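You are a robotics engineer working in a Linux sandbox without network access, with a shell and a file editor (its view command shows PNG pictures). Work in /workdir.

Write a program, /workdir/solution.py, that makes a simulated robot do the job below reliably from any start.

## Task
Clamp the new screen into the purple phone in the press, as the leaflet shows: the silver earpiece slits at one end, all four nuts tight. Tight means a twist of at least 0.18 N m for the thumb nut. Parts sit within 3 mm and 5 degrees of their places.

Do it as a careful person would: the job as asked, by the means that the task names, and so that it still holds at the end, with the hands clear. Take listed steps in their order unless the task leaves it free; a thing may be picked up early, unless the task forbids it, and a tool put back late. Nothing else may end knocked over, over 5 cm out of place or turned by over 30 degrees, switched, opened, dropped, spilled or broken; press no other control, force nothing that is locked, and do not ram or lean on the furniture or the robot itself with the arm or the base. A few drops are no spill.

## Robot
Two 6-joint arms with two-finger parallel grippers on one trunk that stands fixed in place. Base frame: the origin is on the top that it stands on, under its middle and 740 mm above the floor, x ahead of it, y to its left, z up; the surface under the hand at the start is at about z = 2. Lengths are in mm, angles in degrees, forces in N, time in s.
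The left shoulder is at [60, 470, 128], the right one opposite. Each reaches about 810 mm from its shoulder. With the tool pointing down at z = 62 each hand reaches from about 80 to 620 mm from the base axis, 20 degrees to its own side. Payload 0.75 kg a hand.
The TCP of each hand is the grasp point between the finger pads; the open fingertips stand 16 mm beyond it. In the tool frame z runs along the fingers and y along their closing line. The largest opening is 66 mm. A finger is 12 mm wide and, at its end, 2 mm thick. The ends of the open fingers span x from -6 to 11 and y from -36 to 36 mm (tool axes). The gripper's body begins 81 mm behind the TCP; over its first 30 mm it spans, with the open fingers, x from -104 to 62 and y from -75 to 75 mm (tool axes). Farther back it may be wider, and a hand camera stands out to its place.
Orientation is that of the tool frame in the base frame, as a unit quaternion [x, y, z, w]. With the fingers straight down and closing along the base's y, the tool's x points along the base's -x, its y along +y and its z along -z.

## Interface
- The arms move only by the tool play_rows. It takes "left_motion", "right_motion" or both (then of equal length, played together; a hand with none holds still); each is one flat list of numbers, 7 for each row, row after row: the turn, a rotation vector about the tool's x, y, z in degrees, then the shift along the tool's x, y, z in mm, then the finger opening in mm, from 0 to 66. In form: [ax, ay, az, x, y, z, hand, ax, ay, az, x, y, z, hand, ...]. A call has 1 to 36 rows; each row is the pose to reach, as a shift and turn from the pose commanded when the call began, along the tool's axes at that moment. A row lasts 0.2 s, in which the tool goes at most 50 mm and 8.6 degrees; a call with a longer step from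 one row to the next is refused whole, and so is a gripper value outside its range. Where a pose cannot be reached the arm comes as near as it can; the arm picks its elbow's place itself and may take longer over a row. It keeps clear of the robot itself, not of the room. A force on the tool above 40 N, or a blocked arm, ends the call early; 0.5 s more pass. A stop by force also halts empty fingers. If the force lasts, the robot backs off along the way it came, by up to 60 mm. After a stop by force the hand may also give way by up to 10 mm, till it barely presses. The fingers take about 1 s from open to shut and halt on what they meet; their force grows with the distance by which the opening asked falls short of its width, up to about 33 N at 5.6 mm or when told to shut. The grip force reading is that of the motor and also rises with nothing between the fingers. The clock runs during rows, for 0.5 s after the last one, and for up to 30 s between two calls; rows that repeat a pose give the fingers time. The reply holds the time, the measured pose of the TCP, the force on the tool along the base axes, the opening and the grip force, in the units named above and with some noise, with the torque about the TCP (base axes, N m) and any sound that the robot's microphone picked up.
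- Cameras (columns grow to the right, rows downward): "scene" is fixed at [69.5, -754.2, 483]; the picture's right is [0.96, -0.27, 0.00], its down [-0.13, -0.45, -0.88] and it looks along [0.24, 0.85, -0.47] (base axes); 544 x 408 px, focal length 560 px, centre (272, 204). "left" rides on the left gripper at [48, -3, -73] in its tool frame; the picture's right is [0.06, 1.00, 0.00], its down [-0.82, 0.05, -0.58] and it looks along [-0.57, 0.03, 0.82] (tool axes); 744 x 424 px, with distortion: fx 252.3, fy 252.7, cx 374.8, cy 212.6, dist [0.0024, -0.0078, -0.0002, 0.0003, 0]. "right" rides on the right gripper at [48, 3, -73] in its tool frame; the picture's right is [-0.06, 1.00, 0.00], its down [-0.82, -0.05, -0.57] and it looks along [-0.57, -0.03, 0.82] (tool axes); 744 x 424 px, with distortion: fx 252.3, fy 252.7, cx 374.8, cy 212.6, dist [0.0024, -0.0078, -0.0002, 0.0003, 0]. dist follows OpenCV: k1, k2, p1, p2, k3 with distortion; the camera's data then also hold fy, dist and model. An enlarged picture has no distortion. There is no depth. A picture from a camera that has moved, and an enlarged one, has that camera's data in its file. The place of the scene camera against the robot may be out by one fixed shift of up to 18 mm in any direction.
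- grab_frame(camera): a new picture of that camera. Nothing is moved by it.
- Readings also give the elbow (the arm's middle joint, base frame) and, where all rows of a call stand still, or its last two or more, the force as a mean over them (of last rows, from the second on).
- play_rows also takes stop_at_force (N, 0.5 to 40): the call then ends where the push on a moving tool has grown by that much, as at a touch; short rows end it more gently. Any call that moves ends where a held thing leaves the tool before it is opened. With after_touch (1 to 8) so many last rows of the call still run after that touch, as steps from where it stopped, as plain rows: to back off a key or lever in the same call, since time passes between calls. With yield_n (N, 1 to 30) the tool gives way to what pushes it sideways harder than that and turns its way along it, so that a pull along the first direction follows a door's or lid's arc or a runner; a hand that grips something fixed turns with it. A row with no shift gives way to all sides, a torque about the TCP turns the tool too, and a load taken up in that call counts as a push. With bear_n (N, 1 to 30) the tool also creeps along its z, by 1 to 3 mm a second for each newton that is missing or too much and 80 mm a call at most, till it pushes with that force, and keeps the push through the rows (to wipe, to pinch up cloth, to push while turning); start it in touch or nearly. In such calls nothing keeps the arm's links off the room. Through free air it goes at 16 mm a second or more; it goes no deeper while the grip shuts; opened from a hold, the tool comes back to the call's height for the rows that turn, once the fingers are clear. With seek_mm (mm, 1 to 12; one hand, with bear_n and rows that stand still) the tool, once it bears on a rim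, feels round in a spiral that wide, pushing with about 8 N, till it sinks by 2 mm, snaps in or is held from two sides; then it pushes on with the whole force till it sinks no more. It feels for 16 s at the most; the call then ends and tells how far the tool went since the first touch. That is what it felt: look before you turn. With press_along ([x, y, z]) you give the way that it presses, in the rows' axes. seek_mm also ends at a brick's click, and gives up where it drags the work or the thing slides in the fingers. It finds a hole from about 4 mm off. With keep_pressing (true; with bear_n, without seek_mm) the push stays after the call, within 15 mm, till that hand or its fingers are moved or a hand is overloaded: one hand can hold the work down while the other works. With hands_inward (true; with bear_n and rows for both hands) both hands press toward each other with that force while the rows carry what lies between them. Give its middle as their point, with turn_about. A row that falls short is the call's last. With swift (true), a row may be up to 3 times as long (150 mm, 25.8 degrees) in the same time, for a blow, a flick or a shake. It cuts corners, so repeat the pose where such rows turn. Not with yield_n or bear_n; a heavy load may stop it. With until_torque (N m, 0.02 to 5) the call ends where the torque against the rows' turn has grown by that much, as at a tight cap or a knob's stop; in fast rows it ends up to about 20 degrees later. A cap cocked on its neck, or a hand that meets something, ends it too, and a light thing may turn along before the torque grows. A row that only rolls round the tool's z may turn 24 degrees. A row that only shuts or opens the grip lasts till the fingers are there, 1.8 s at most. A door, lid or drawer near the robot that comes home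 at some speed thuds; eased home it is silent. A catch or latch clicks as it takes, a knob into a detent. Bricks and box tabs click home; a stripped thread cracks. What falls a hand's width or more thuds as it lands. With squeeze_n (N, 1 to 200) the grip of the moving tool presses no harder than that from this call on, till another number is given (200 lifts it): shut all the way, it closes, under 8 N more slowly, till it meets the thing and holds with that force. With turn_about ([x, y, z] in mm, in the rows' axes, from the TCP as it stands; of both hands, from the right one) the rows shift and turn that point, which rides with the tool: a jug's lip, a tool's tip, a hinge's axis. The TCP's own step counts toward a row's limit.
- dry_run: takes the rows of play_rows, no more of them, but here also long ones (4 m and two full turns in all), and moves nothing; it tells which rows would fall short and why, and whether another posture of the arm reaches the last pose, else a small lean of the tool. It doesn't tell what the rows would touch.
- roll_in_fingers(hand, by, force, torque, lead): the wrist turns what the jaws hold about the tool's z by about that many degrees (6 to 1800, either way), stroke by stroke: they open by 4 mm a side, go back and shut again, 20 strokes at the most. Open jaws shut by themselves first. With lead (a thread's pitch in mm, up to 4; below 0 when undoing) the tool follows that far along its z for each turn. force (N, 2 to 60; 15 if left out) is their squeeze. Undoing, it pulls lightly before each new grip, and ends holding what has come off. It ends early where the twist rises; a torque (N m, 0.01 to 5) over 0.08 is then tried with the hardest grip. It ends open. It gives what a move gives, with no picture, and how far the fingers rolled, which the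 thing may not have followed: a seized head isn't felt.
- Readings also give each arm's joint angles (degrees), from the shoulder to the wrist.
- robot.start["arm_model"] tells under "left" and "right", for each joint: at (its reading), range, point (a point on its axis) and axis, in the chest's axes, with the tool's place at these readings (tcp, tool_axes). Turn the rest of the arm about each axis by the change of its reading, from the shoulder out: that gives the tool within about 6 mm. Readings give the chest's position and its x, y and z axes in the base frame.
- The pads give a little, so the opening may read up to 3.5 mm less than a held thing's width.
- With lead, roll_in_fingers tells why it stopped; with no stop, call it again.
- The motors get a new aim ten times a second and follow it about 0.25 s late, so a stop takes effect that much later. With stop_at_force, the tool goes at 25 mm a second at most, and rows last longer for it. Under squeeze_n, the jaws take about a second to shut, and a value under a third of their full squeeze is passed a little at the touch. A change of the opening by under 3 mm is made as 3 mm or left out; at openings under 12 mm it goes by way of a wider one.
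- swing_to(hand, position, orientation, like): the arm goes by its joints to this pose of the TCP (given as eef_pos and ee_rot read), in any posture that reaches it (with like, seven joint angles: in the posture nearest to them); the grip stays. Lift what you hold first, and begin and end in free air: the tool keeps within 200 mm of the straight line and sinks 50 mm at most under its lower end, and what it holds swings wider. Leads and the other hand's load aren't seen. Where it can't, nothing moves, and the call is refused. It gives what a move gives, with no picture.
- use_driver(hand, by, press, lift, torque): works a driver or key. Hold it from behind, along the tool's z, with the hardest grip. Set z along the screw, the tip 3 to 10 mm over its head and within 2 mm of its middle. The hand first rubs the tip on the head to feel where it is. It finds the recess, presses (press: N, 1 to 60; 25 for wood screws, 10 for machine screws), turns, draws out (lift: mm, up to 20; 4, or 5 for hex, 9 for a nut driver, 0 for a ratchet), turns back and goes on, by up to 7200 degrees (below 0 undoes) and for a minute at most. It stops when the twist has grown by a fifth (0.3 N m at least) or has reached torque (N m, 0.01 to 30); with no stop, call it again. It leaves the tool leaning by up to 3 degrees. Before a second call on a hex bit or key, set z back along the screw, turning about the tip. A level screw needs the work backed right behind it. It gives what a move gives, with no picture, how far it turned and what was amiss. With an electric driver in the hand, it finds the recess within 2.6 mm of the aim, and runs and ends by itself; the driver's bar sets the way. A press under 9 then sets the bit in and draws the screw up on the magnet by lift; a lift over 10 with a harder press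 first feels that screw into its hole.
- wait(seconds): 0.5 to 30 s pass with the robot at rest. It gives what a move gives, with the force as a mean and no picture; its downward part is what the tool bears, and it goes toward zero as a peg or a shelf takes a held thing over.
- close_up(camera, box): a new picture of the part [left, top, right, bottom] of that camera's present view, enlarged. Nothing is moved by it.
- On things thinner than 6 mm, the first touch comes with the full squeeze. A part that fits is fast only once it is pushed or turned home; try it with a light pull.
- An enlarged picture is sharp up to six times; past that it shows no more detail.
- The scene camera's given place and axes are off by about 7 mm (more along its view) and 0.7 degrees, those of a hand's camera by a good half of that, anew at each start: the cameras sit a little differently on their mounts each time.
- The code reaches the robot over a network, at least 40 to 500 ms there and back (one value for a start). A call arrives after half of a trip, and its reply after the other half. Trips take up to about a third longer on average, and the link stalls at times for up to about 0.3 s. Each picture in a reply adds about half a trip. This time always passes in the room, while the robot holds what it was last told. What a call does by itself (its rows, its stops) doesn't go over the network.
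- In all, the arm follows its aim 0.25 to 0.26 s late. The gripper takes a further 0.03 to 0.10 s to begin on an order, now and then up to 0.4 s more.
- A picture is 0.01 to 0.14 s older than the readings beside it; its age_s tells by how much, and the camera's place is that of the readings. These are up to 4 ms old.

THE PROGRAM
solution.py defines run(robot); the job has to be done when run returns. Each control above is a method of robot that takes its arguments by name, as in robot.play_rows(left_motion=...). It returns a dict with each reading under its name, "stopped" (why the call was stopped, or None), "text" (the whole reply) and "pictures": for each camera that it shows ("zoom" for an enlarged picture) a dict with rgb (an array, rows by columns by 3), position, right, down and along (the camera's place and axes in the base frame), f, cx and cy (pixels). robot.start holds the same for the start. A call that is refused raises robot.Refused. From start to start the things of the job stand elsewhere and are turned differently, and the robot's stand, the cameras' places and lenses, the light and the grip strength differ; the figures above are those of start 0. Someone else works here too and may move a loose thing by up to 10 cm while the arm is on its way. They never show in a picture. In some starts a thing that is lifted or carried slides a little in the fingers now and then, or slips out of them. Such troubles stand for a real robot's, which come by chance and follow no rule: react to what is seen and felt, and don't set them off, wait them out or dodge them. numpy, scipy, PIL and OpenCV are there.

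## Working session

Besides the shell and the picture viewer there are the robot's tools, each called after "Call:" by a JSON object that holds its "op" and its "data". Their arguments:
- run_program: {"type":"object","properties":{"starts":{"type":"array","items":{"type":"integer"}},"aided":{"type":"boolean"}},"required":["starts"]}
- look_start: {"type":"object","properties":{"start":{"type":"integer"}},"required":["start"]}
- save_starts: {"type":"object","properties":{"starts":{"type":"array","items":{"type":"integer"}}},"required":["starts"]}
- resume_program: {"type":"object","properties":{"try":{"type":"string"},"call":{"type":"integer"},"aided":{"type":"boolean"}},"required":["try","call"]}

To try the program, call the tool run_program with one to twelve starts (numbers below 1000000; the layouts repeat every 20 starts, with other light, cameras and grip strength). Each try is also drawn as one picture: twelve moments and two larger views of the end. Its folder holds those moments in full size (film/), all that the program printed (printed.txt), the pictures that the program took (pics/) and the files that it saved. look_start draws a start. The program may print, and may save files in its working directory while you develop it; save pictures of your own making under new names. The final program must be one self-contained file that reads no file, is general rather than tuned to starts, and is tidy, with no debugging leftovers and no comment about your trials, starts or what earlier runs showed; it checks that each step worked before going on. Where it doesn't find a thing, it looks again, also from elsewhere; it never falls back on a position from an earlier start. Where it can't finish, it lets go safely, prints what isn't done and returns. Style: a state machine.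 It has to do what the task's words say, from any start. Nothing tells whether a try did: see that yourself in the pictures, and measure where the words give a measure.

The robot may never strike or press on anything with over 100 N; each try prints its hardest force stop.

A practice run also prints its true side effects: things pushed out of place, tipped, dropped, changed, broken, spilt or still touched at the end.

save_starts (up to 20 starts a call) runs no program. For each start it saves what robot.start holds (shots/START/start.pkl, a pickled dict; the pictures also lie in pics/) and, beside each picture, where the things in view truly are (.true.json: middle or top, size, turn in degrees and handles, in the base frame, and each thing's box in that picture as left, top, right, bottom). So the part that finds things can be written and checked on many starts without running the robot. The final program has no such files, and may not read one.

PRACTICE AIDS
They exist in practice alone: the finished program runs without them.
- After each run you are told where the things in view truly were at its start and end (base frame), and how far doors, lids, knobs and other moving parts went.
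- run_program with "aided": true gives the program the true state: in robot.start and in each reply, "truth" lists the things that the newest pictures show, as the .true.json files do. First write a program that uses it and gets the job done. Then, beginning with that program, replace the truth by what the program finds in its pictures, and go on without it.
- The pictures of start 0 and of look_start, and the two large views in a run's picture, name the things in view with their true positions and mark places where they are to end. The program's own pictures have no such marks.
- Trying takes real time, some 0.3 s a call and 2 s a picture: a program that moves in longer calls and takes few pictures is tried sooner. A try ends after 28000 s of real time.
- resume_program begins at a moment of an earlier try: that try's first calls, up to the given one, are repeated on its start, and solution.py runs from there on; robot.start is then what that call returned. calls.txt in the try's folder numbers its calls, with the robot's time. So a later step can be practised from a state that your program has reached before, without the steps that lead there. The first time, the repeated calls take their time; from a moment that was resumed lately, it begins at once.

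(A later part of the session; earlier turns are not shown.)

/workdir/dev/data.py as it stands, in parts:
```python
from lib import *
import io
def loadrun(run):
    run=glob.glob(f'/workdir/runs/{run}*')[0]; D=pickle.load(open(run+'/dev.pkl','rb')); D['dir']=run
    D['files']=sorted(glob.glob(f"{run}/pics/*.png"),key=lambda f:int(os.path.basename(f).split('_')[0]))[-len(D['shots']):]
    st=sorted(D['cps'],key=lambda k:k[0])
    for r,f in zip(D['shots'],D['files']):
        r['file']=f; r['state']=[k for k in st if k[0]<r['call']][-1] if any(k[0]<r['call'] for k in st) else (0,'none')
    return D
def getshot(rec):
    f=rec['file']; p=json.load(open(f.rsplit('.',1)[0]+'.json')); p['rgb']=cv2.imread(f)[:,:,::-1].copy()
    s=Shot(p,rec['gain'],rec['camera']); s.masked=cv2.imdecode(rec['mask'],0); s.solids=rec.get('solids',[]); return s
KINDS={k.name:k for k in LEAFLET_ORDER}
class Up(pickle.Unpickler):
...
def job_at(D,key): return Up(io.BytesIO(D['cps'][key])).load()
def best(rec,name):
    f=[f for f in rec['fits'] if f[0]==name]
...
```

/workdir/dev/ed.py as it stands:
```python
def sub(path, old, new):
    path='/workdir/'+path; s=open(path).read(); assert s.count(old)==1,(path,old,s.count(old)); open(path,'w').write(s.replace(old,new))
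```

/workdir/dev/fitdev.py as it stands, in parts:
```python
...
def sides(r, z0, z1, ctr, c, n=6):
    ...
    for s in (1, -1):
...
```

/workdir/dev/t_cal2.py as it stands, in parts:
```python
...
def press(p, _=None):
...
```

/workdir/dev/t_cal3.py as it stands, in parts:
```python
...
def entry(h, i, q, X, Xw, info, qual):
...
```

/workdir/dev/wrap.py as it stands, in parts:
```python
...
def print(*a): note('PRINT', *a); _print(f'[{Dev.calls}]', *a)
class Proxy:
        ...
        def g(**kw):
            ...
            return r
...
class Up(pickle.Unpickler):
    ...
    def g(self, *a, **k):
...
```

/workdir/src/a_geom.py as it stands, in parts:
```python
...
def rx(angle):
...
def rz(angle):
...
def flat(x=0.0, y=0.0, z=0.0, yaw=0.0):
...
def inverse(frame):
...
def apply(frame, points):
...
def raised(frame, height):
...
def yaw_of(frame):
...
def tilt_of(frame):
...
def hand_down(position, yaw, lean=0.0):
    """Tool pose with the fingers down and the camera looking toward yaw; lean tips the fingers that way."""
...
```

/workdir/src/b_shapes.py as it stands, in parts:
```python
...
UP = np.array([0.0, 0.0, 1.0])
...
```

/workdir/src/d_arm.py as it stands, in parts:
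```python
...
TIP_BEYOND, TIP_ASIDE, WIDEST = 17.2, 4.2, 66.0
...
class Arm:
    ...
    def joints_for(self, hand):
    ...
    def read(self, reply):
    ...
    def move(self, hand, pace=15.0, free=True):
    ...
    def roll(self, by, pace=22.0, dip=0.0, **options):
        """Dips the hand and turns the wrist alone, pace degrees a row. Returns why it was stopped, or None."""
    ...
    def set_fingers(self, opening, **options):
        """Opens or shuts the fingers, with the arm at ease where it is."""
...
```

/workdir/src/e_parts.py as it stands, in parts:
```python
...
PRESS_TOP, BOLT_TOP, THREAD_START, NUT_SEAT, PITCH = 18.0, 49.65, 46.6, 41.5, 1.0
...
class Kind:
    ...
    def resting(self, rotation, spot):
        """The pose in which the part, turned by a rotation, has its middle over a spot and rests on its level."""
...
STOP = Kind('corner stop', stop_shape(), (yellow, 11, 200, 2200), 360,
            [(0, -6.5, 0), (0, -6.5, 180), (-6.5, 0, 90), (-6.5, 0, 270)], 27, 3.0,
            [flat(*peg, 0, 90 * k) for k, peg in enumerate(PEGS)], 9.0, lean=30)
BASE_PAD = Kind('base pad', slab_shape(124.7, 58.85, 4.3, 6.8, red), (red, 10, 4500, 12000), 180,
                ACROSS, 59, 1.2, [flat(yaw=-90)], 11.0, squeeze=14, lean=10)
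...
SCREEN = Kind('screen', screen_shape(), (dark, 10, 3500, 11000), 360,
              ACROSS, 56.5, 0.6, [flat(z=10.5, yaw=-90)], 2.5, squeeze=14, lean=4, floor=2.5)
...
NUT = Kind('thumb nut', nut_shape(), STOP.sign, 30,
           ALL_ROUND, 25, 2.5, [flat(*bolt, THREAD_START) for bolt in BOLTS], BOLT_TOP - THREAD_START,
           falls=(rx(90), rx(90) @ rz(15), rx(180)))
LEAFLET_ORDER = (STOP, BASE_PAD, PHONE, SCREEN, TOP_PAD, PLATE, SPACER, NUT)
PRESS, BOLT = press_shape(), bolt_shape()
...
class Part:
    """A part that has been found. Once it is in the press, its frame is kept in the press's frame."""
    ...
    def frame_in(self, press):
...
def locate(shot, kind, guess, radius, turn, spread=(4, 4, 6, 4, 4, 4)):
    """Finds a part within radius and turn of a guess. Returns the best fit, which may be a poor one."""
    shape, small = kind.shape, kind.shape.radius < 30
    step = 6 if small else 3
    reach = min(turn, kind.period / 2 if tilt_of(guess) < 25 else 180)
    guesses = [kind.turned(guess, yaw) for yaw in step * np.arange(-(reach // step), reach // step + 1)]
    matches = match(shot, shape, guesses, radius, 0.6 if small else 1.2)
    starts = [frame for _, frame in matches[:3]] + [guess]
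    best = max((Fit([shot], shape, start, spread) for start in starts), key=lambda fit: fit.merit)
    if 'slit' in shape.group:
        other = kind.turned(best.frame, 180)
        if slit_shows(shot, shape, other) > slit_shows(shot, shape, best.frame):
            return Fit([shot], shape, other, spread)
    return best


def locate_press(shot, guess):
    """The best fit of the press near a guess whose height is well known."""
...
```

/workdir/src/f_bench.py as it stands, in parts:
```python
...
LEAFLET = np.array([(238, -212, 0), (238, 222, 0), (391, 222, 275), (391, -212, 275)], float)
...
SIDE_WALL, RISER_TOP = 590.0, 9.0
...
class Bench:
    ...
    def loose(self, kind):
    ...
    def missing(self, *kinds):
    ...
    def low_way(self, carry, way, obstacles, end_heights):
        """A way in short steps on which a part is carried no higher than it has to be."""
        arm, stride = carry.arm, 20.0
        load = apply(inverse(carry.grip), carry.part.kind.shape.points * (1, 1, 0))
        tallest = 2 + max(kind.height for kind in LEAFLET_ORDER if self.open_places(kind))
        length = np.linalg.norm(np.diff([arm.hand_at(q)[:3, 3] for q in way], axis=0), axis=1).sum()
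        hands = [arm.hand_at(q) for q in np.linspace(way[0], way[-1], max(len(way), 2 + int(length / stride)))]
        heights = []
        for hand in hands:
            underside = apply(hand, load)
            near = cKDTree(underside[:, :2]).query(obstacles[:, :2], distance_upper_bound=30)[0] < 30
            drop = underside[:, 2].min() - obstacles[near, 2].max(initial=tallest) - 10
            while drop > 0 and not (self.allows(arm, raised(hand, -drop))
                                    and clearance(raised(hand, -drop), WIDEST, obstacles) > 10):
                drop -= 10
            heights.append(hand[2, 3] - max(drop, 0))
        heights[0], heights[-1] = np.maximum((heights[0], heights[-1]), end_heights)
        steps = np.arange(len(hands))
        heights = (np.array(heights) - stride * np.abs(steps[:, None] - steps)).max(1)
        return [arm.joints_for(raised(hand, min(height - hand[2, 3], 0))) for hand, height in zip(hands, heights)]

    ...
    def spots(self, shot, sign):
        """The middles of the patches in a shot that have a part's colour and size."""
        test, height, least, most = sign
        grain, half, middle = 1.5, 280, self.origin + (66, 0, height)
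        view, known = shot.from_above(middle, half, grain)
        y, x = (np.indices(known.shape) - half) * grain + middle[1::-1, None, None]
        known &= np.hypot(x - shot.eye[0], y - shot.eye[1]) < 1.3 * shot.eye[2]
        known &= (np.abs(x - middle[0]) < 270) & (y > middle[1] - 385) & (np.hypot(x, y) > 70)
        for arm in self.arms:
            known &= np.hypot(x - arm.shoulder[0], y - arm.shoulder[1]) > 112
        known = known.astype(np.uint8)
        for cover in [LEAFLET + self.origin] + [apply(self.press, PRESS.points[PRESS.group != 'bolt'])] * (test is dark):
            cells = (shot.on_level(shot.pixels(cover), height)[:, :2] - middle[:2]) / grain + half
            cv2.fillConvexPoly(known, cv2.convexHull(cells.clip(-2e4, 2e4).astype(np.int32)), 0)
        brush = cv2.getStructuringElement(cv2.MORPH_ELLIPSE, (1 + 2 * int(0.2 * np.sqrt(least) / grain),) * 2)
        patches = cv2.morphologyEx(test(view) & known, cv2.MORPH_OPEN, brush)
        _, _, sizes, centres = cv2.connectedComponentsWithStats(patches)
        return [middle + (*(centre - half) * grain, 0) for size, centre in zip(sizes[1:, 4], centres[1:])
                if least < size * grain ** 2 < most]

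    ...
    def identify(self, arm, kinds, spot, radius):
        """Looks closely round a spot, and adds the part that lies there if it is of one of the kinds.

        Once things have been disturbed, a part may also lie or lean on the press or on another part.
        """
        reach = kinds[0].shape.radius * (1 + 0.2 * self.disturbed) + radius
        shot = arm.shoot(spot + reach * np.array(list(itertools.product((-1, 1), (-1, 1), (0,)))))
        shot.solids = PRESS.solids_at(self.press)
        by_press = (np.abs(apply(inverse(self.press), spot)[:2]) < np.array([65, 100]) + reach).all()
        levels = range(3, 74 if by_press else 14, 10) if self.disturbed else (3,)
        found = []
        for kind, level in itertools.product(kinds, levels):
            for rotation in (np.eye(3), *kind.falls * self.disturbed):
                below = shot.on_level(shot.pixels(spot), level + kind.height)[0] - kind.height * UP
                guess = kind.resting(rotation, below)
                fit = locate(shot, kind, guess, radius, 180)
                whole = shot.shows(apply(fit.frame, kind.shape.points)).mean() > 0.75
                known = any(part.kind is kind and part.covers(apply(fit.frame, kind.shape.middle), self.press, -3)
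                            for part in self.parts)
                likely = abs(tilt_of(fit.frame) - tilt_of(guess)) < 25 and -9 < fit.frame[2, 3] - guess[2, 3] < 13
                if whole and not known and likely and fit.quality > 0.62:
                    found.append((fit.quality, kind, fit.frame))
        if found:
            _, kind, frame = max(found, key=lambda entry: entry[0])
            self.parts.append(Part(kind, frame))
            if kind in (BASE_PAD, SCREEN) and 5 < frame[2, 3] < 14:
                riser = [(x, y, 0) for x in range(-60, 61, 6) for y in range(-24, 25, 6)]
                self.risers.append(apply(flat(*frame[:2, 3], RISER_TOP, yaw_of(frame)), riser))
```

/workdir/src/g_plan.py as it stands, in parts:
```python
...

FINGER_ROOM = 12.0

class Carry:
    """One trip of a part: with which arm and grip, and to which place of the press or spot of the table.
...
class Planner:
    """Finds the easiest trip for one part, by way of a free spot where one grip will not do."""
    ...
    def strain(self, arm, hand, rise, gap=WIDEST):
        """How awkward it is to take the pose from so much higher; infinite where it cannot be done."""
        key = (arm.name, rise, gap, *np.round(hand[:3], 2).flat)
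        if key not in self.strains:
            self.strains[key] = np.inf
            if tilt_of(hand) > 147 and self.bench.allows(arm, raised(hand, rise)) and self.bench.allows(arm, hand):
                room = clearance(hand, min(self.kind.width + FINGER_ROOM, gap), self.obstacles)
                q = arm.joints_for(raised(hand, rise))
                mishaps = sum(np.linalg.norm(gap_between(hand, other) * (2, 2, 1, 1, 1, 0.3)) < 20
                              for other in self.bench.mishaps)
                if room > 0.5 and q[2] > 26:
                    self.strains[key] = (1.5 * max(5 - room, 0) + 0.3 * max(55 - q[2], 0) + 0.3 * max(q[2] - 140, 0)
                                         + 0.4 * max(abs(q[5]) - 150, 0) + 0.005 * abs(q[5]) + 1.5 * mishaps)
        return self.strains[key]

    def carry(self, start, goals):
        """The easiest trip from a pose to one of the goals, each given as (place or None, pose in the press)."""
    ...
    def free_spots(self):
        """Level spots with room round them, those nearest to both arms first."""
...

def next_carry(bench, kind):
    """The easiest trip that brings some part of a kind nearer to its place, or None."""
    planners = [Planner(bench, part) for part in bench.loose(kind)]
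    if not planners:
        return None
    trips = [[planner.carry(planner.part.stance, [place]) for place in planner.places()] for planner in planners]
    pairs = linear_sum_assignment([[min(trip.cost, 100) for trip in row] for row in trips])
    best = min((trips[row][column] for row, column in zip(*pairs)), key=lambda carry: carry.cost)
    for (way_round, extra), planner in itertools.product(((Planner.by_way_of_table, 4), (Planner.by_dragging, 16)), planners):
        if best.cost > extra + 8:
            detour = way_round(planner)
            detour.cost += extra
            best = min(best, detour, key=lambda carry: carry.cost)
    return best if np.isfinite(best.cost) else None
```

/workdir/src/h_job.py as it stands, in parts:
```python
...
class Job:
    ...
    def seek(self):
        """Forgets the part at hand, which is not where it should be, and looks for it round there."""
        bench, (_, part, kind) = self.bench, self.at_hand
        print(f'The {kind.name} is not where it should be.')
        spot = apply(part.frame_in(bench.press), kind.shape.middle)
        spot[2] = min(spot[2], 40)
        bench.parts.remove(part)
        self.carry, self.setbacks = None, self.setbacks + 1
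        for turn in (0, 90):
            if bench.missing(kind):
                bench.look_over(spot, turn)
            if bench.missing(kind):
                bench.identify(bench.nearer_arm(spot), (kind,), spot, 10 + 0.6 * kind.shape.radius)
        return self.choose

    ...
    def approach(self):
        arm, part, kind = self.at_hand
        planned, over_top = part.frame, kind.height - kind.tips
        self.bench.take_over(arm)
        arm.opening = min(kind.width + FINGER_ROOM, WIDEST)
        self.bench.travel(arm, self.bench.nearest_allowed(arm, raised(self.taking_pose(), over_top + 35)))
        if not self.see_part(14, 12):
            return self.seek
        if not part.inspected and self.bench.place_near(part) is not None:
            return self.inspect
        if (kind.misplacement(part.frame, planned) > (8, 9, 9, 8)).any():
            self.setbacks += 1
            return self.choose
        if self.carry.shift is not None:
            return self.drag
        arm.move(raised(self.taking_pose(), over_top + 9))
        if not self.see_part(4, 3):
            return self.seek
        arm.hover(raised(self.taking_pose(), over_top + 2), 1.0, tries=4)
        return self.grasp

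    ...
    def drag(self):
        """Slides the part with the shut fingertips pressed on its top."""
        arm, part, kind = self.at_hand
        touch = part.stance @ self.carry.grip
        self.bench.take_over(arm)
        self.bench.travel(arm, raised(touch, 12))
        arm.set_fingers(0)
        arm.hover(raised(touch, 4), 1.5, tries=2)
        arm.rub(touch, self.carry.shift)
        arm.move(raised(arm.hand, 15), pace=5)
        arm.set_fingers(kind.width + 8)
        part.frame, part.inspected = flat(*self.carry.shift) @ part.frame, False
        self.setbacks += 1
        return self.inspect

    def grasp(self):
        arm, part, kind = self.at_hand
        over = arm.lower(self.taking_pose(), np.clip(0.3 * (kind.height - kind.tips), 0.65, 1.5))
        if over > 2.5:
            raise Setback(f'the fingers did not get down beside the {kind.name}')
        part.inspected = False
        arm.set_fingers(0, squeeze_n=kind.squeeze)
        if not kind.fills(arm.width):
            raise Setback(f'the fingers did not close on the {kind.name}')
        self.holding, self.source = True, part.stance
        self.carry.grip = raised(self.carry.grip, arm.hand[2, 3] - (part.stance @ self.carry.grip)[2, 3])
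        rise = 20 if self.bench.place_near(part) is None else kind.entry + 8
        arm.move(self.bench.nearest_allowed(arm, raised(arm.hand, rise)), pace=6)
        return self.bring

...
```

View /workdir/tmp/a.png

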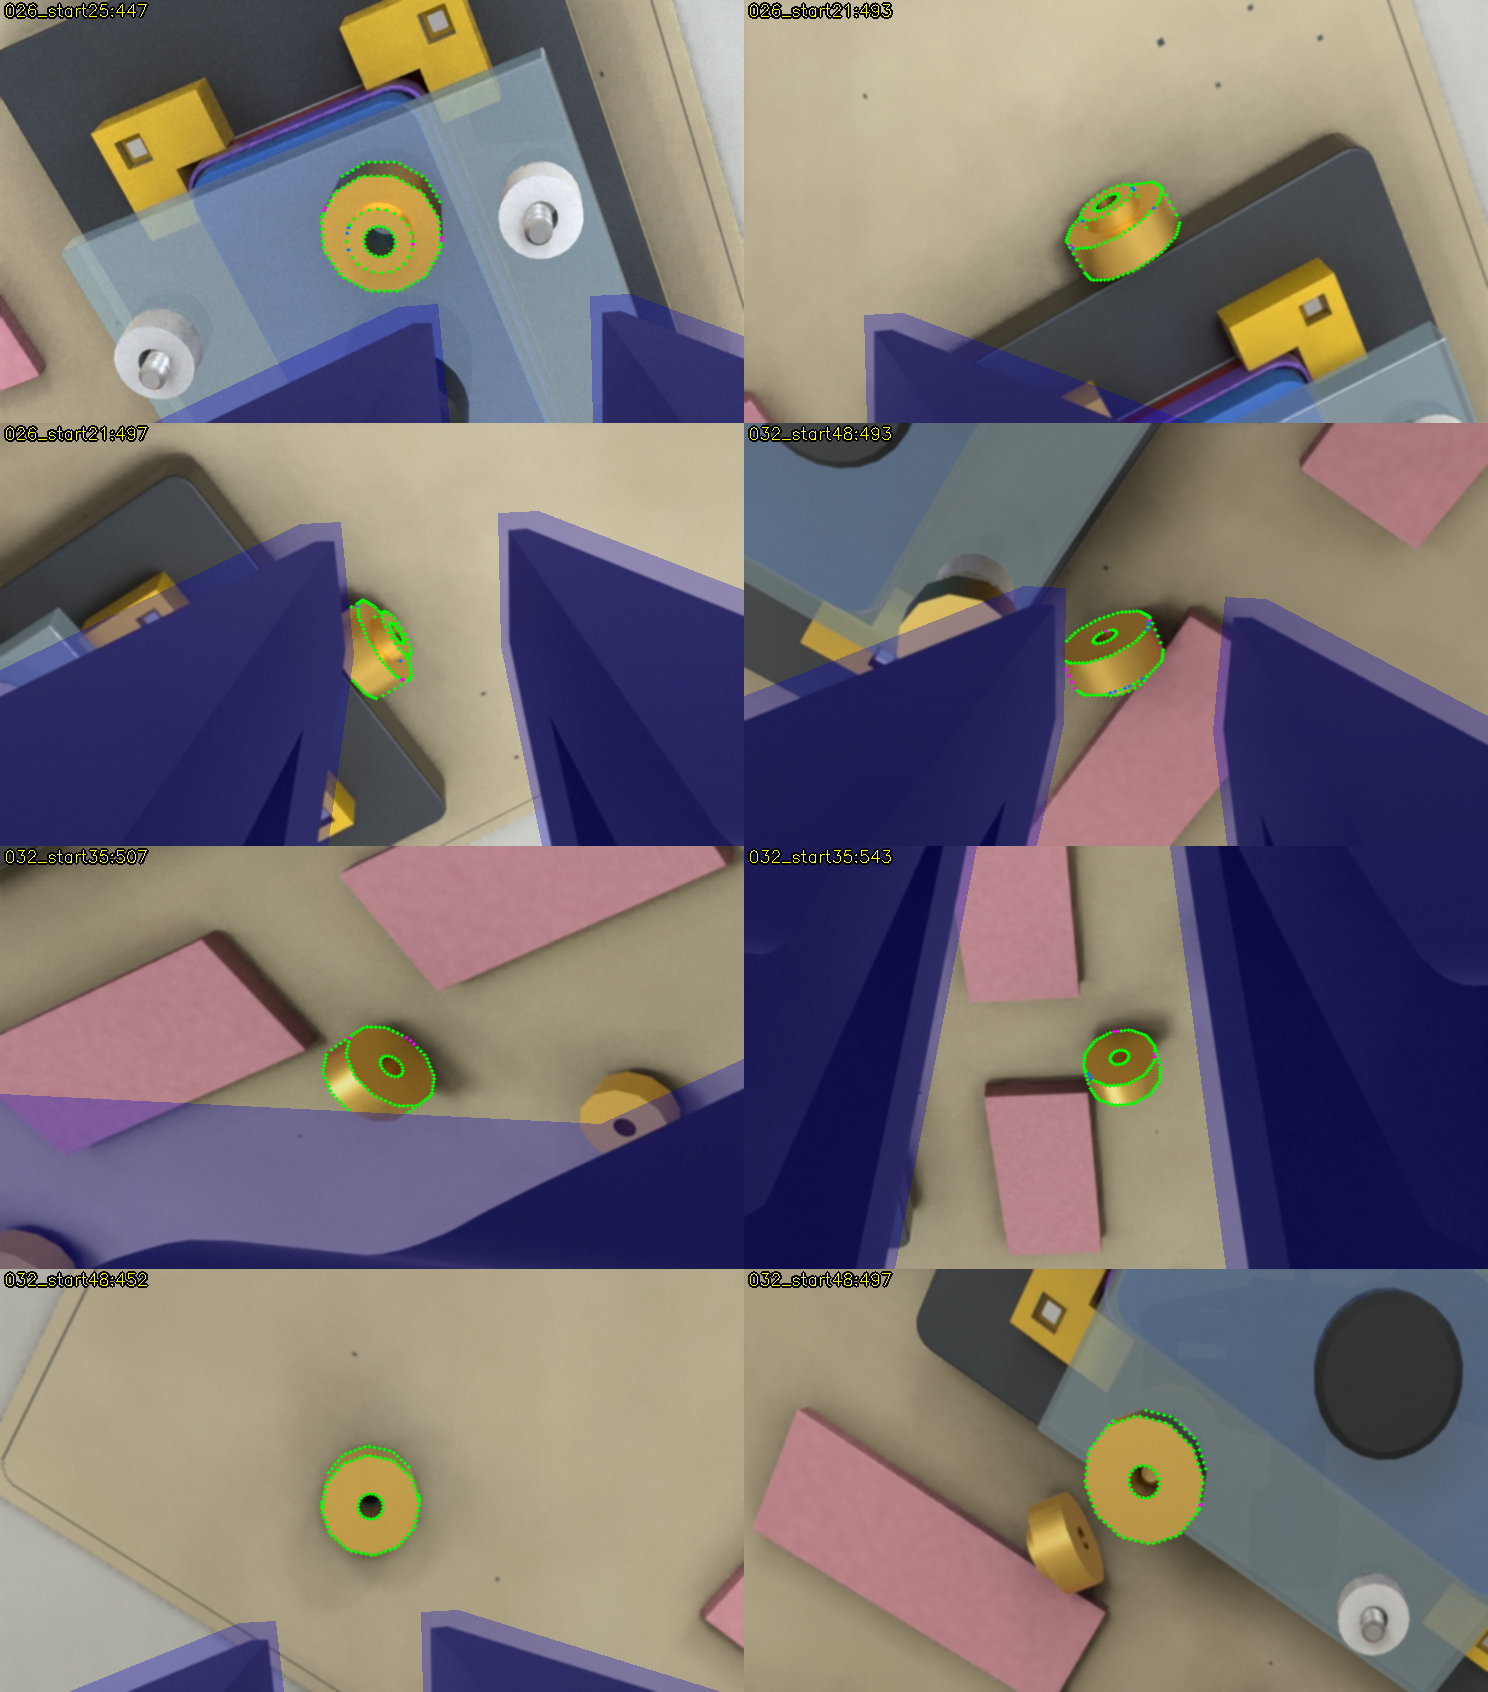

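```bash
cd /workdir/dev && python3 - <<'E'
from ed import sub
sub('src/e_parts.py',"BOLT_TOP - THREAD_START,\n           falls=(rx(90), rx(90) @ rz(15), rx(180)))","BOLT_TOP - THREAD_START,\n           falls=(rx(90), rx(180)))")
sub('src/f_bench.py','''        for cover in [LEAFLET + self.origin] + [apply(self.press, PRESS.points[PRESS.group != 'bolt'])] * (test is dark):
''','''        covers = [LEAFLET + self.origin] + [apply(self.press, PRESS.points[PRESS.group != 'bolt'])] * (test is dark)
        covers += [apply(part.frame_in(self.press), part.kind.shape.points)
                   for part in self.parts if part.place is not None and part.kind.sign == sign]
        for cover in covers:
''')
sub('src/f_bench.py','''                    found.append((fit.quality, kind, fit.frame))
        if found:
            _, kind, frame = max(found, key=lambda entry: entry[0])
            self.parts.append(Part(kind, frame))
            if kind in (BASE_PAD, SCREEN) and 5 < frame[2, 3] < 14:
                riser = [(x, y, 0) for x in range(-60, 61, 6) for y in range(-24, 25, 6)]
                self.risers.append(apply(flat(*frame[:2, 3], RISER_TOP, yaw_of(frame)), riser))
''','''                    found.append((fit.merit, kind, fit.frame))
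        if found:
            self.add(*max(found, key=lambda entry: entry[0])[1:])

    def add(self, kind, frame):
        """Takes note of a part that is still wanted, and of the riser that it lies on."""
        if self.missing(kind) or not self.disturbed:
            self.parts.append(Part(kind, frame))
        if kind in (BASE_PAD, SCREEN) and 5 < frame[2, 3] < 14 and not self.disturbed:
            riser = [(x, y, 0) for x in range(-60, 61, 6) for y in range(-24, 25, 6)]
            self.risers.append(apply(flat(*frame[:2, 3], RISER_TOP, yaw_of(frame)), riser))
''')
sub('src/f_bench.py',"        load = apply(inverse(carry.grip), carry.part.kind.shape.points * (1, 1, 0))\n",
"        points = carry.part.kind.shape.points\n        load = apply(inverse(carry.grip), np.r_[points, points * (1, 1, 0)])\n")
sub('src/g_plan.py',"FINGER_ROOM = 12.0","FINGER_ROOM, MOST_LEAN = 12.0, 38.0")
sub('src/g_plan.py',"if tilt_of(hand) > 147 and","if tilt_of(hand) > 179 - MOST_LEAN and")
sub('src/g_plan.py','''def next_carry(bench, kind):
    """The easiest trip that brings some part of a kind nearer to its place, or None."""
    planners = [Planner(bench, part) for part in bench.loose(kind)]
    if not planners:
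        return None
''','''    def rolling_place(self, arm):
        """The best (cost, free spot, yaw) at which an arm can lean its hand far to both sides."""
        def cost(spot, yaw):
            return (np.linalg.norm(spot - self.part.frame[:3, 3]) / 100
                    + sum(self.strain(arm, hand_down(spot + 5 * UP, yaw, lean), 30) for lean in (-MOST_LEAN, MOST_LEAN)))
        places = [(cost(spot, yaw), spot, yaw) for spot in self.free_spots()[::5] for yaw in range(0, 360, 45)]
        return min(places, key=lambda place: place[0], default=(np.inf, self.bench.origin, 0))

    def by_rolling(self):
        """The trip that turns a fallen part farthest back toward upright, by the lean of the hand."""
        kind, start, best = self.kind, self.part.frame, Carry(np.inf)
        centre = apply(start, kind.shape.points[kind.shape.group == 'wall'][-1] * 0 + kind.centre)
        bearing = np.degrees(np.arctan2(start[1, 2], start[0, 2]))
        leans = np.linspace(-MOST_LEAN, MOST_LEAN, 9)
        depth = min(centre[2] - apply(start, kind.shape.points)[:, 2].min() - 4.5, 4.5)
        for arm in self.bench.arms:
            awkwardness, spot, heading = self.rolling_place(arm)
            for yaw, lean in itertools.product(range(0, 360, 30 if tilt_of(start) > 165 else 180), leans):
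                hand = hand_down(centre, bearing + yaw, lean) @ flat(-TIP_ASIDE, 0, depth)
                grip = inverse(start) @ hand
                end = min((hand_down(spot, heading, other) @ inverse(grip) for other in leans), key=tilt_of)
                cost = awkwardness + self.strain(arm, hand, 30) + 0.2 * tilt_of(end) + 0.02 * lean
                if cost < best.cost:
                    best = Carry(cost, arm, self.part, grip, inverse(self.bench.press) @ kind.resting(end[:3, :3], spot))
        return best


def next_carry(bench, kind):
    """The easiest trip that brings some part of a kind nearer to its place, or None."""
    planners = [Planner(bench, part) for part in bench.loose(kind) if not part.fallen]
    rolls = [Planner(bench, part).by_rolling() for part in bench.loose(kind) if part.fallen]
    if not planners or any(np.isfinite(roll.cost) for roll in rolls):
        return min((roll for roll in rolls if np.isfinite(roll.cost)), key=lambda carry: carry.cost, default=None)
'''.replace("kind.shape.points[kind.shape.group == 'wall'][-1] * 0 + kind.centre","kind.shape.middle - 5 * UP"))
s=open('/workdir/src/g_plan.py').read().replace("        return best\n\n\n    def rolling_place","        return best\n\n    def rolling_place"); open('/workdir/src/g_plan.py','w').write(s)
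sub('src/h_job.py',"        planned, over_top = part.frame, kind.height - kind.tips\n",
"        planned, over_top = part.frame, kind.height - kind.tips + 5 * part.fallen\n")
sub('src/h_job.py',"        self.carry.grip = raised(self.carry.grip, arm.hand[2, 3] - (part.stance @ self.carry.grip)[2, 3])\n",
"        planned = part.stance @ self.carry.grip\n        self.carry.grip = inverse(part.stance) @ raised(planned, arm.hand[2, 3] - planned[2, 3])\n")
sub('src/h_job.py','''        arm.set_fingers(kind.width + 8)
        self.holding, part.frame = False, arm.hand @ inverse(self.carry.grip)
        return self.inspect
''','''        arm.set_fingers(kind.width + 8)
        rolled, self.holding, part.frame = part.fallen, False, arm.hand @ inverse(self.carry.grip)
        if rolled:
            arm.move(raised(arm.hand, 30), pace=6)
        return self.seek if rolled else self.inspect
''')
sub('src/h_job.py','''        """Forgets the part at hand, which is not where it should be, and looks for it round there."""
        bench, (_, part, kind) = self.bench, self.at_hand
        print(f'The {kind.name} is not where it should be.')
''','''        """Forgets the part at hand, whose pose is no longer known, and looks for it round where it was."""
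        bench, (_, part, kind) = self.bench, self.at_hand
        print(f'Looking for the {kind.name} again.')
''')
E
cat > t_roll.py <<'E'
from data import *
import time
for a in sys.argv[1:]:
    run,cp,c=a.split(':'); D=loadrun(run); job=job_at(D,next(k for k in D['cps'] if k==(int(cp),'choose')))
    rec=next(r for r in D['shots'] if r['call']==int(c)); s=getshot(rec); b=job.bench
    gs=[f[4] for f in rec['fits'] if f[0]=='thumb nut']; m=np.array([apply(g,NUT.shape.middle) for g in gs]); spot=m[np.argmin(m[:,2])]
    b.parts=[p for p in b.parts if not (p.kind is NUT and p.place is None and p.frame[2,3]>30)]
    b.parts=[p for p in b.parts if not (p.kind is STOP and p.place is None)]
    class A:
        def shoot(self,*a): return s
    n=len(b.parts); b.identify(A(),(STOP,NUT),spot,12.5); print(a,len(b.parts)-n,b.parts[-1].frame[:3,3],b.parts[-1].frame[:3,2],'press',b.press[:2,3])
    t=time.time(); c=next_carry(b,NUT)
    if c is None: print('none'); continue
    h=c.part.frame@c.grip; g=b.press@c.goal; h2=g@c.grip
    print('  ',c.arm.name,round(c.cost,1),'take',h[:3,3],h[:3,2],'put',h2[:3,3],h2[:3,2],'tilt',round(tilt_of(g)),round(time.time()-t,1),'s',c.arm.joints_for(h).round(),c.arm.joints_for(h2).round())
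E
grep -h "STATE choose" ../runs/026_start25/notes.txt | grep "\[44" ; grep -h "STATE choose" ../runs/026_start21/notes.txt | grep "\[49"; python3 t_roll.py 026_start25:447:447 026_start21:498:493 032_start48:498:493 032_start35:501:507
```

```text
[447 808] STATE choose
[498 779] STATE choose
026_start25:447:447 1 [238.17  -9.39  63.2 ] [ 0.01  0.   -1.  ] press [253.24  31.21]
   right 22.8 take [240.05 -11.66  51.15] [-0.38  0.48 -0.79] put [ 270.43 -148.17   17.53] [ 0.62 -0.   -0.79] tilt 104 3.5 s [54. 26. 95. 44. 59. 85.] [ 77.  13. 124. -55.  48. 121.]
026_start21:498:493 1 [190.63 -88.68  16.82] [-0.03  1.    0.01] press [198.01  30.8 ]
   right 18.8 take [190.44 -82.19  11.27] [-0.01  0.33 -0.95] put [ 202.49 -128.83    9.57] [-0.62 -0.   -0.79] tilt 71 3.0 s [ 68.  11. 120.  11.  30. 145.] [52. 30. 98. 26. 79. 40.]
032_start48:498:493 1 [350.22 -16.44  15.21] [-0.82  0.58 -0.01] press [254.53  29.55]
   right 16.8 take [344.93 -12.69   9.53] [-0.27  0.19 -0.95] put [ 308.92 -130.15    9.46] [ 0.62  0.   -0.79] tilt 71 3.5 s [51. 45. 62. 18. 77. 82.] [ 72.  18. 119. -58.  45. -66.]
032_start35:501:507 1 [360.98  68.6   14.85] [-0.16  0.99 -0.  ] press [208.09  81.19]
   left 7.3 take [360.51  71.48  13.86] [ 0.1  -0.61 -0.79] put [367.91 299.6    6.28] [ 0.    0.62 -0.79] tilt 14 3.0 s [-44.  22. 110. -56.  29.  84.] [-45.  29.  99.  26.  84.  35.]
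```

```bash
cd /workdir && python3 build.py resume 032_start48 490 seek resume 032_start35 491 seek resume 026_start25 444 seek resume 026_start21 489 seek set "STOP_AT = lambda job,name: name=='run_down' or Dev.calls>700"
```

```text
/workdir/runs/032_start48 (490, 'seek')
/workdir/runs/032_start35 (491, 'seek')
/workdir/runs/026_start25 (444, 'seek')
/workdir/runs/026_start21 (489, 'seek')
1935 lines
```

Call:
{"op": "resume_program", "data": {"try": "032_start48", "call": 490}}

```text
start 48: the program ran to its end; ended at 1216 s after 174 calls; force stops 0; side effects: none; picture: runs/033_start48/film.png
truly, at the start (base frame, mm): corner stop middle [479.0, 280.0, 7.0], turned -125.0 degrees; corner stop middle [162.0, 220.0, 8.0], turned -52.0 degrees; corner stop middle [290.0, 317.0, 8.0], turned -19.0 degrees; corner stop middle [257.0, 201.0, 8.0], turned 148.0 degrees; base pad middle [370.0, 102.0, 12.0], turned -90.0 degrees; glued phone body middle [380.0, 273.0, 6.0], turned -104.0 degrees; new screen middle [370.0, -42.0, 10.0], turned -90.0 degrees; top pad middle [352.0, -225.0, 6.0], turned 88.0 degrees; pressure plate middle [228.0, -243.0, 20.0], turned 76.0 degrees; nylon spacer middle [162.0, 328.0, 7.0], turned 122.0 degrees; nylon spacer middle [309.0, 164.0, 7.0], turned 114.0 degrees; nylon spacer middle [155.0, 112.0, 6.0], turned -159.0 degrees; nylon spacer middle [435.0, 147.0, 7.0], turned 100.0 degrees; thumb nut middle [454.0, 83.0, 9.0], turned 126.0 degrees; thumb nut middle [452.0, -37.0, 9.0], turned -79.0 degrees; thumb nut middle [458.0, -96.0, 9.0], turned -80.0 degrees
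truly, at the end (base frame, mm): corner stop middle [282.0, -34.0, 24.0], turned -90.0 degrees; corner stop middle [281.0, 94.0, 24.0], turned 0.0 degrees; corner stop middle [219.0, -34.0, 24.0], turned -180.0 degrees; corner stop middle [219.0, 94.0, 24.0], turned 90.0 degrees; base pad middle [251.0, 30.0, 21.0], turned -90.0 degrees; glued phone body middle [250.0, 31.0, 27.0], turned -90.0 degrees; new screen middle [251.0, 31.0, 30.0], turned -90.0 degrees; top pad middle [250.0, 31.0, 35.0], turned 90.0 degrees; pressure plate middle [250.0, 31.0, 57.0], turned 90.0 degrees; nylon spacer middle [204.0, -2.0, 54.0], turned -148.0 degrees; nylon spacer middle [204.0, 62.0, 54.0], turned 108.0 degrees; nylon spacer middle [295.0, 62.0, 54.0], turned 83.0 degrees; nylon spacer middle [295.0, -1.0, 55.0], turned -45.0 degrees; thumb nut middle [204.0, -2.0, 72.0], turned -97.0 degrees; thumb nut middle [296.0, 62.0, 72.0], turned -83.0 degrees; thumb nut middle [204.0, 62.0, 72.0], turned 96.0 degrees
[490] Looking for the thumb nut again.
[513] Looking for the thumb nut again.
[530] Looking for the thumb nut again.
[568] Setback in bring: the right arm was stopped: stopped in row 8 (right hand): the held thing left the tool; the commanded pose is now the measured one
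[572] Looking for the thumb nut again.
[585] Setback in bring: the right arm was stopped: stopped in row 5 (right hand): the held thing left the tool; the commanded pose is now the measured one
[589] Looking for the thumb nut again.
[609] Looking for the thumb nut again.
calls 664 sim 1215 real 480 cpu 29
```

```bash
cd /workdir; grep "STATE\|PRINT\|locate thumb nut q[01].[7-90]\|sink\|hover\|fingers" runs/033_start48/notes.txt | awk -F'[][ ]' '$2<535 || ($2>562 && $2<612)' | cut -c1-150 | uniq -w 30 | head -110
```

```text
[490 0] STATE seek
[490 0] PRINT Looking for the thumb nut again.
[493 867]   locate thumb nut q0.89 n105 [350.34 -16.55  14.85] gap [   5.6     2.43 -125.3     7.72  -20.41   -0.71] tilt 90.3
[493 867] STATE choose
[493 867] STATE approach thumb nut right place None cost 16.8 lean 109 shift None at [ 0.49 -5.62]
[496 886]   locate thumb nut q0.96 n68 [348.5  -17.55  15.49] gap [-1.84  1.68 -0.03 -1.85 -1.    0.64] tilt 90.0
[498 888]   locate thumb nut q0.97 n69 [347.11 -18.93  14.92] gap [ 2.3  -1.95  0.23 -1.38 -1.38 -0.58] tilt 90.3
[501 894]   hover 3 miss [ 0.22 -0.07 -0.36 -0.01  0.29  1.65] trim [-0.33  0.11 -0.44  0.18  0.42  0.08] F [1.1, 1.3, 2.0]
[501 894] STATE grasp
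[502 896]   sink z 9.6 miss [ 0.42 -0.15 -0.53  0.61  0.84  2.72] F [0.2, 0.7, 2.8] w 37.4
[503 897]   sink z 8.1 miss [ 0.38 -0.16 -0.62  0.32  0.56  2.61] F [-0.1, 1.1, 1.9] w 37.4
[504 898]   sink z 6.6 miss [ 0.4  -0.19 -0.56  0.43  0.57  3.11] F [0.7, -0.3, 4.3] w 37.3
[505 899]   fingers (0,) {'squeeze_n': 20} w 23.4 grip 19.5
[506 902] STATE bring
[508 911] STATE put_down
[510 914]   hover 2 miss [ 0.16 -0.18 -0.25  0.7   0.12  0.86] trim [-0.25 -0.17 -0.3   0.4   0.05 -0.48] F [1.0, 0.2, 2.5]
[511 916]   sink z 8.3 miss [ 0.32 -0.4   0.23  0.72  1.04  2.84] F [-1.0, -1.5, 7.3] w 23.4
[511 916] STATE release
[512 918]   fingers (33,) {} w 33.5 grip 0.1
[513 920] STATE seek
[513 920] PRINT Looking for the thumb nut again.
[516 927]   locate thumb nut q0.84 n114 [ 303.25 -130.2    14.12] gap [ -0.96   1.02  91.24  -8.54 -13.03  -1.44] tilt 90.0
[516 927] STATE choose
[516 927] STATE approach thumb nut right place None cost 5.5 lean 52 shift None at [ 0.02 -0.97]
[518 939]   locate thumb nut q0.90 n102 [ 302.43 -128.83   14.16] gap [-5.96 -0.1   0.05 -0.82  1.37  0.03] tilt 90.1
[520 942]   locate thumb nut q0.94 n106 [ 302.63 -129.3    14.02] gap [-0.42  0.08 -0.    0.21 -0.48 -0.13] tilt 90.2
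[522 946]   hover 2 miss [ 0.21 -0.14 -0.06  0.44 -0.29  0.35] trim [-0.36  0.2  -0.44  0.22  0.21 -0.02] F [-1.2, 0.3, 1.1]
[522 946] STATE grasp
[523 948]   sink z 13.5 miss [ 0.28 -0.27 -0.51  0.62  0.54  0.58] F [-0.2, 1.0, 2.3] w 37.3
[524 949]   fingers (0,) {'squeeze_n': 20} w 23.6 grip 13.7
[525 951] STATE bring
[526 959] STATE put_down
[527 960]   hover 1 miss [-0.18  0.45 -0.09 -0.76 -0.01  0.07] trim [-0.36  0.04 -0.39  0.08 -0.06 -0.11] F [-1.0, -0.8, 2.1]
[528 962]   sink z 4.9 miss [-0.21  0.56 -0.3  -0.46  0.26  2.98] F [-0.6, -1.3, 5.0] w 23.2
[528 962] STATE release
[529 964]   fingers (33,) {} w 33.3 grip 0.0
[530 966] STATE seek
[530 966] PRINT Looking for the thumb nut again.
[533 971]   locate thumb nut q0.94 n106 [ 276.7  -169.96    2.68] gap [ 0.44 -0.28 -8.44  0.72  1.26 -0.32] tilt 0.5
[533 971] STATE choose
[533 971] STATE approach thumb nut right place 2 cost 1.1 lean 0 shift None at [1.5 2.6]
[563 1022]   locate thumb nut q0.96 n94 [462.44 -96.95   2.26] gap [-0.32 -0.16  0.29  0.34 -0.01 -0.21] tilt 0.2
[564 1025]   hover 1 miss [ 0.13 -0.1   0.03  0.32  0.26  0.52] trim [-0.17  0.06 -0.08  0.06  0.2  -0.01] F [1.3, 1.3, 2.1]
[564 1025] STATE grasp
[565 1026]   sink z 5.4 miss [ 0.14 -0.21  0.38 -0.52 -0.76  0.61] F [1.3, 0.4, 2.5] w 37.3
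[566 1028]   fingers (0,) {'squeeze_n': 20} w 25.2 grip 18.9
[567 1030] STATE bring
[568 1033] PRINT Setback in bring: the right arm was stopped: stopped in row 8 (right hand): the held thing left the tool; the commanded pose is now t
[568 1033] STATE recover
[569 1034]   fingers (0,) {} w 0.0 grip 25.7
[570 1035]   fingers (37.0,) {} w 37.1 grip 0.1
[572 1038] STATE seek
[572 1038] PRINT Looking for the thumb nut again.
[575 1043]   locate thumb nut q0.96 n108 [440.51 -80.22   3.15] gap [ 0.12 -0.24  5.65  0.68  0.79  0.15] tilt 0.3
[575 1043] STATE choose
[575 1043] STATE approach thumb nut right place 1 cost 3.7 lean 4 shift None at [-0.   -2.99]
[577 1052]   locate thumb nut q0.99 n102 [440.2  -78.52   2.47] gap [-0.27  0.37 -0.1  -0.32  1.7  -0.68] tilt 0.2
[579 1054]   locate thumb nut q0.97 n105 [440.34 -78.53   2.18] gap [-0.   -0.06  0.02  0.14 -0.01 -0.29] tilt 0.2
[580 1057]   hover 1 miss [-0.08 -0.15  0.31  0.88 -0.31  0.72] trim [-0.06 -0.06  0.25  0.1   0.06  0.23] F [-0.3, 0.8, 2.6]
[580 1057] STATE grasp
[581 1058]   sink z 4.9 miss [-0.04 -0.24  0.19 -0.04 -1.5   1.29] F [0.3, -0.4, 2.5] w 36.7
[582 1060]   sink z 3.4 miss [-0.25 -0.03  0.19 -0.31 -1.74 -0.62] F [-2.1, -1.8, 2.9] w 36.7
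[583 1061]   fingers (0,) {'squeeze_n': 20} w 23.6 grip 15.1
[584 1063] STATE bring
[585 1065] PRINT Setback in bring: the right arm was stopped: stopped in row 5 (right hand): the held thing left the tool; the commanded pose is now t
[585 1065] STATE recover
[586 1066]   fingers (0,) {} w 0.0 grip 0.1
[587 1068]   fingers (37.0,) {} w 37.1 grip 0.1
[589 1071] STATE seek
[589 1071] PRINT Looking for the thumb nut again.
[592 1077] STATE choose
[592 1077] STATE approach thumb nut right place None cost 10.9 lean 72 shift None at [-0.05 -3.02]
[594 1089]   locate thumb nut q0.94 n110 [398.32 -56.44  14.63] gap [ 5.48 -3.42 -0.14  1.21  2.18 -2.22] tilt 90.2
[596 1091]   locate thumb nut q0.96 n108 [398.16 -56.46  14.18] gap [ 0.12 -0.01  0.02 -0.16 -0.01 -0.45] tilt 90.2
[600 1099]   hover 4 miss [ 0.12  0.01 -0.36  0.95  0.79  0.73] trim [-0.13  0.19 -0.25  0.03  0.25  0.05] F [-0.4, 1.2, 2.7]
[600 1099] STATE grasp
[601 1101]   sink z 11.6 miss [ 0.07  0.04 -0.66  0.57  0.07  1.28] F [0.5, 1.2, 3.1] w 37.1
[602 1102]   sink z 10.1 miss [ 0.1   0.09 -0.79  0.28 -0.49  1.19] F [1.2, 1.8, 5.3] w 37.1
[603 1103]   fingers (0,) {'squeeze_n': 20} w 23.6 grip 12.3
[604 1105] STATE bring
[605 1113] STATE put_down
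[606 1115]   hover 1 miss [-0.14  0.5  -0.1  -0.41 -0.29  0.2 ] trim [-0.07  0.05 -0.06 -0.16 -0.19 -0.04] F [0.1, 1.8, 2.8]
[607 1116]   sink z 5.6 miss [-0.07  0.4  -0.18  0.03 -0.4   1.96] F [-3.3, -3.1, 4.3] w 23.4
[607 1116] STATE release
[608 1118]   fingers (33,) {} w 33.5 grip 0.0
[609 1120] STATE seek
[609 1120] PRINT Looking for the thumb nut again.
```

View /workdir/runs/033_start48/film.png

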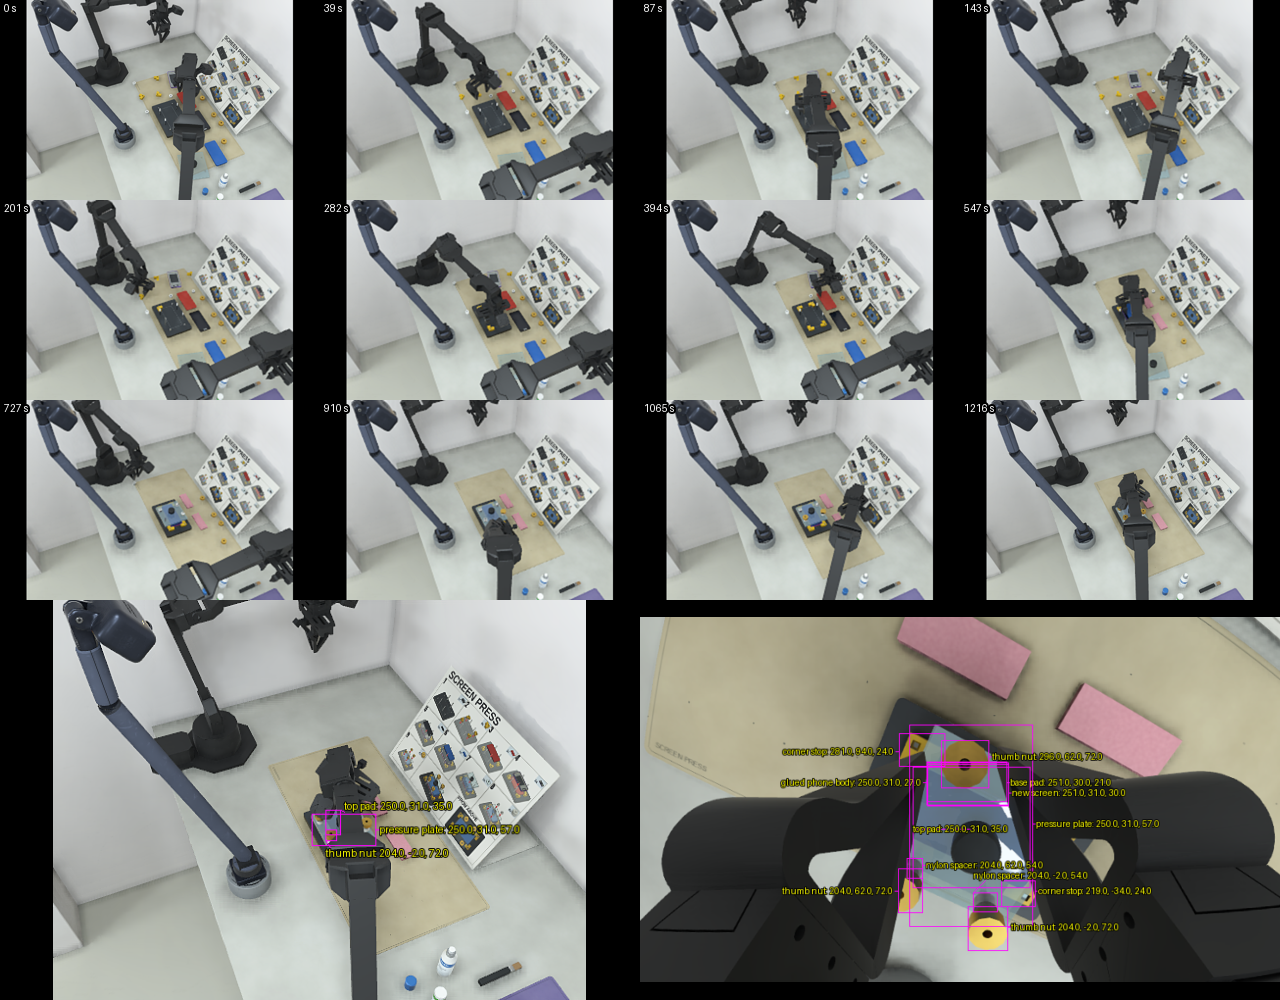

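```bash
cd /workdir/dev && python3 - <<'E'
from ed import sub
sub('src/e_parts.py',"           falls=(rx(90), rx(180)))","           squeeze=30, falls=(rx(90), rx(180)))")
E
cd .. && python3 build.py resume 026_start25 444 seek set "STOP_AT = lambda job,name: name=='run_down' or Dev.calls>560"
```

```text
/workdir/runs/026_start25 (444, 'seek')
1932 lines
```

Call:
{"op": "resume_program", "data": {"try": "026_start25", "call": 444}}

```text
start 25: the program ran to its end; ended at 1045 s after 118 calls; force stops 0; side effects: none; picture: runs/034_start25/film.png
truly, at the start (base frame, mm): corner stop middle [209.0, 170.0, 8.0], turned 90.0 degrees; corner stop middle [436.0, 254.0, 8.0], turned 171.0 degrees; corner stop middle [186.0, 282.0, 8.0], turned 50.0 degrees; corner stop middle [250.0, 249.0, 8.0], turned 22.0 degrees; base pad middle [370.0, 102.0, 12.0], turned -90.0 degrees; glued phone body middle [355.0, 252.0, 6.0], turned -90.0 degrees; new screen middle [370.0, -45.0, 10.0], turned -88.0 degrees; top pad middle [434.0, -250.0, 6.0], turned 163.0 degrees; pressure plate middle [218.0, -238.0, 20.0], turned 170.0 degrees; nylon spacer middle [262.0, 346.0, 6.0], turned 167.0 degrees; nylon spacer middle [258.0, 192.0, 7.0], turned 24.0 degrees; nylon spacer middle [156.0, 136.0, 6.0], turned 141.0 degrees; nylon spacer middle [434.0, 179.0, 7.0], turned -29.0 degrees; thumb nut middle [439.0, 107.0, 9.0], turned -98.0 degrees; thumb nut middle [334.0, -170.0, 9.0], turned -55.0 degrees; thumb nut middle [439.0, -30.0, 9.0], turned -121.0 degrees
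truly, at the end (base frame, mm): corner stop middle [279.0, -37.0, 24.0], turned -91.0 degrees; corner stop middle [219.0, 93.0, 24.0], turned 89.0 degrees; corner stop middle [216.0, -35.0, 24.0], turned 179.0 degrees; corner stop middle [281.0, 92.0, 24.0], turned -1.0 degrees; base pad middle [249.0, 28.0, 21.0], turned -91.0 degrees; glued phone body middle [249.0, 28.0, 27.0], turned -91.0 degrees; new screen middle [249.0, 29.0, 30.0], turned -91.0 degrees; top pad middle [249.0, 26.0, 35.0], turned -91.0 degrees; pressure plate middle [249.0, 28.0, 57.0], turned -91.0 degrees; nylon spacer middle [203.0, 61.0, 54.0], turned 105.0 degrees; nylon spacer middle [295.0, 59.0, 54.0], turned -30.0 degrees; nylon spacer middle [294.0, -5.0, 54.0], turned -134.0 degrees; thumb nut middle [439.0, 107.0, 9.0], turned -98.0 degrees; thumb nut middle [202.0, -3.0, 72.0], turned -98.0 degrees; thumb nut middle [294.0, -5.0, 72.0], turned 96.0 degrees; thumb nut middle [439.0, -30.0, 9.0], turned -121.0 degrees
[444] Looking for the thumb nut again.
[461] Looking for the thumb nut again.
[477] Looking for the thumb nut again.
[490] Setback in bring: the right arm was stopped: stopped in row 8 (right hand): the held thing left the tool; the commanded pose is now the measured one
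[494] Looking for the thumb nut again.
[541] Setback in insert: the thumb nut does not go in
calls 562 sim 1044 real 368 cpu 28
```

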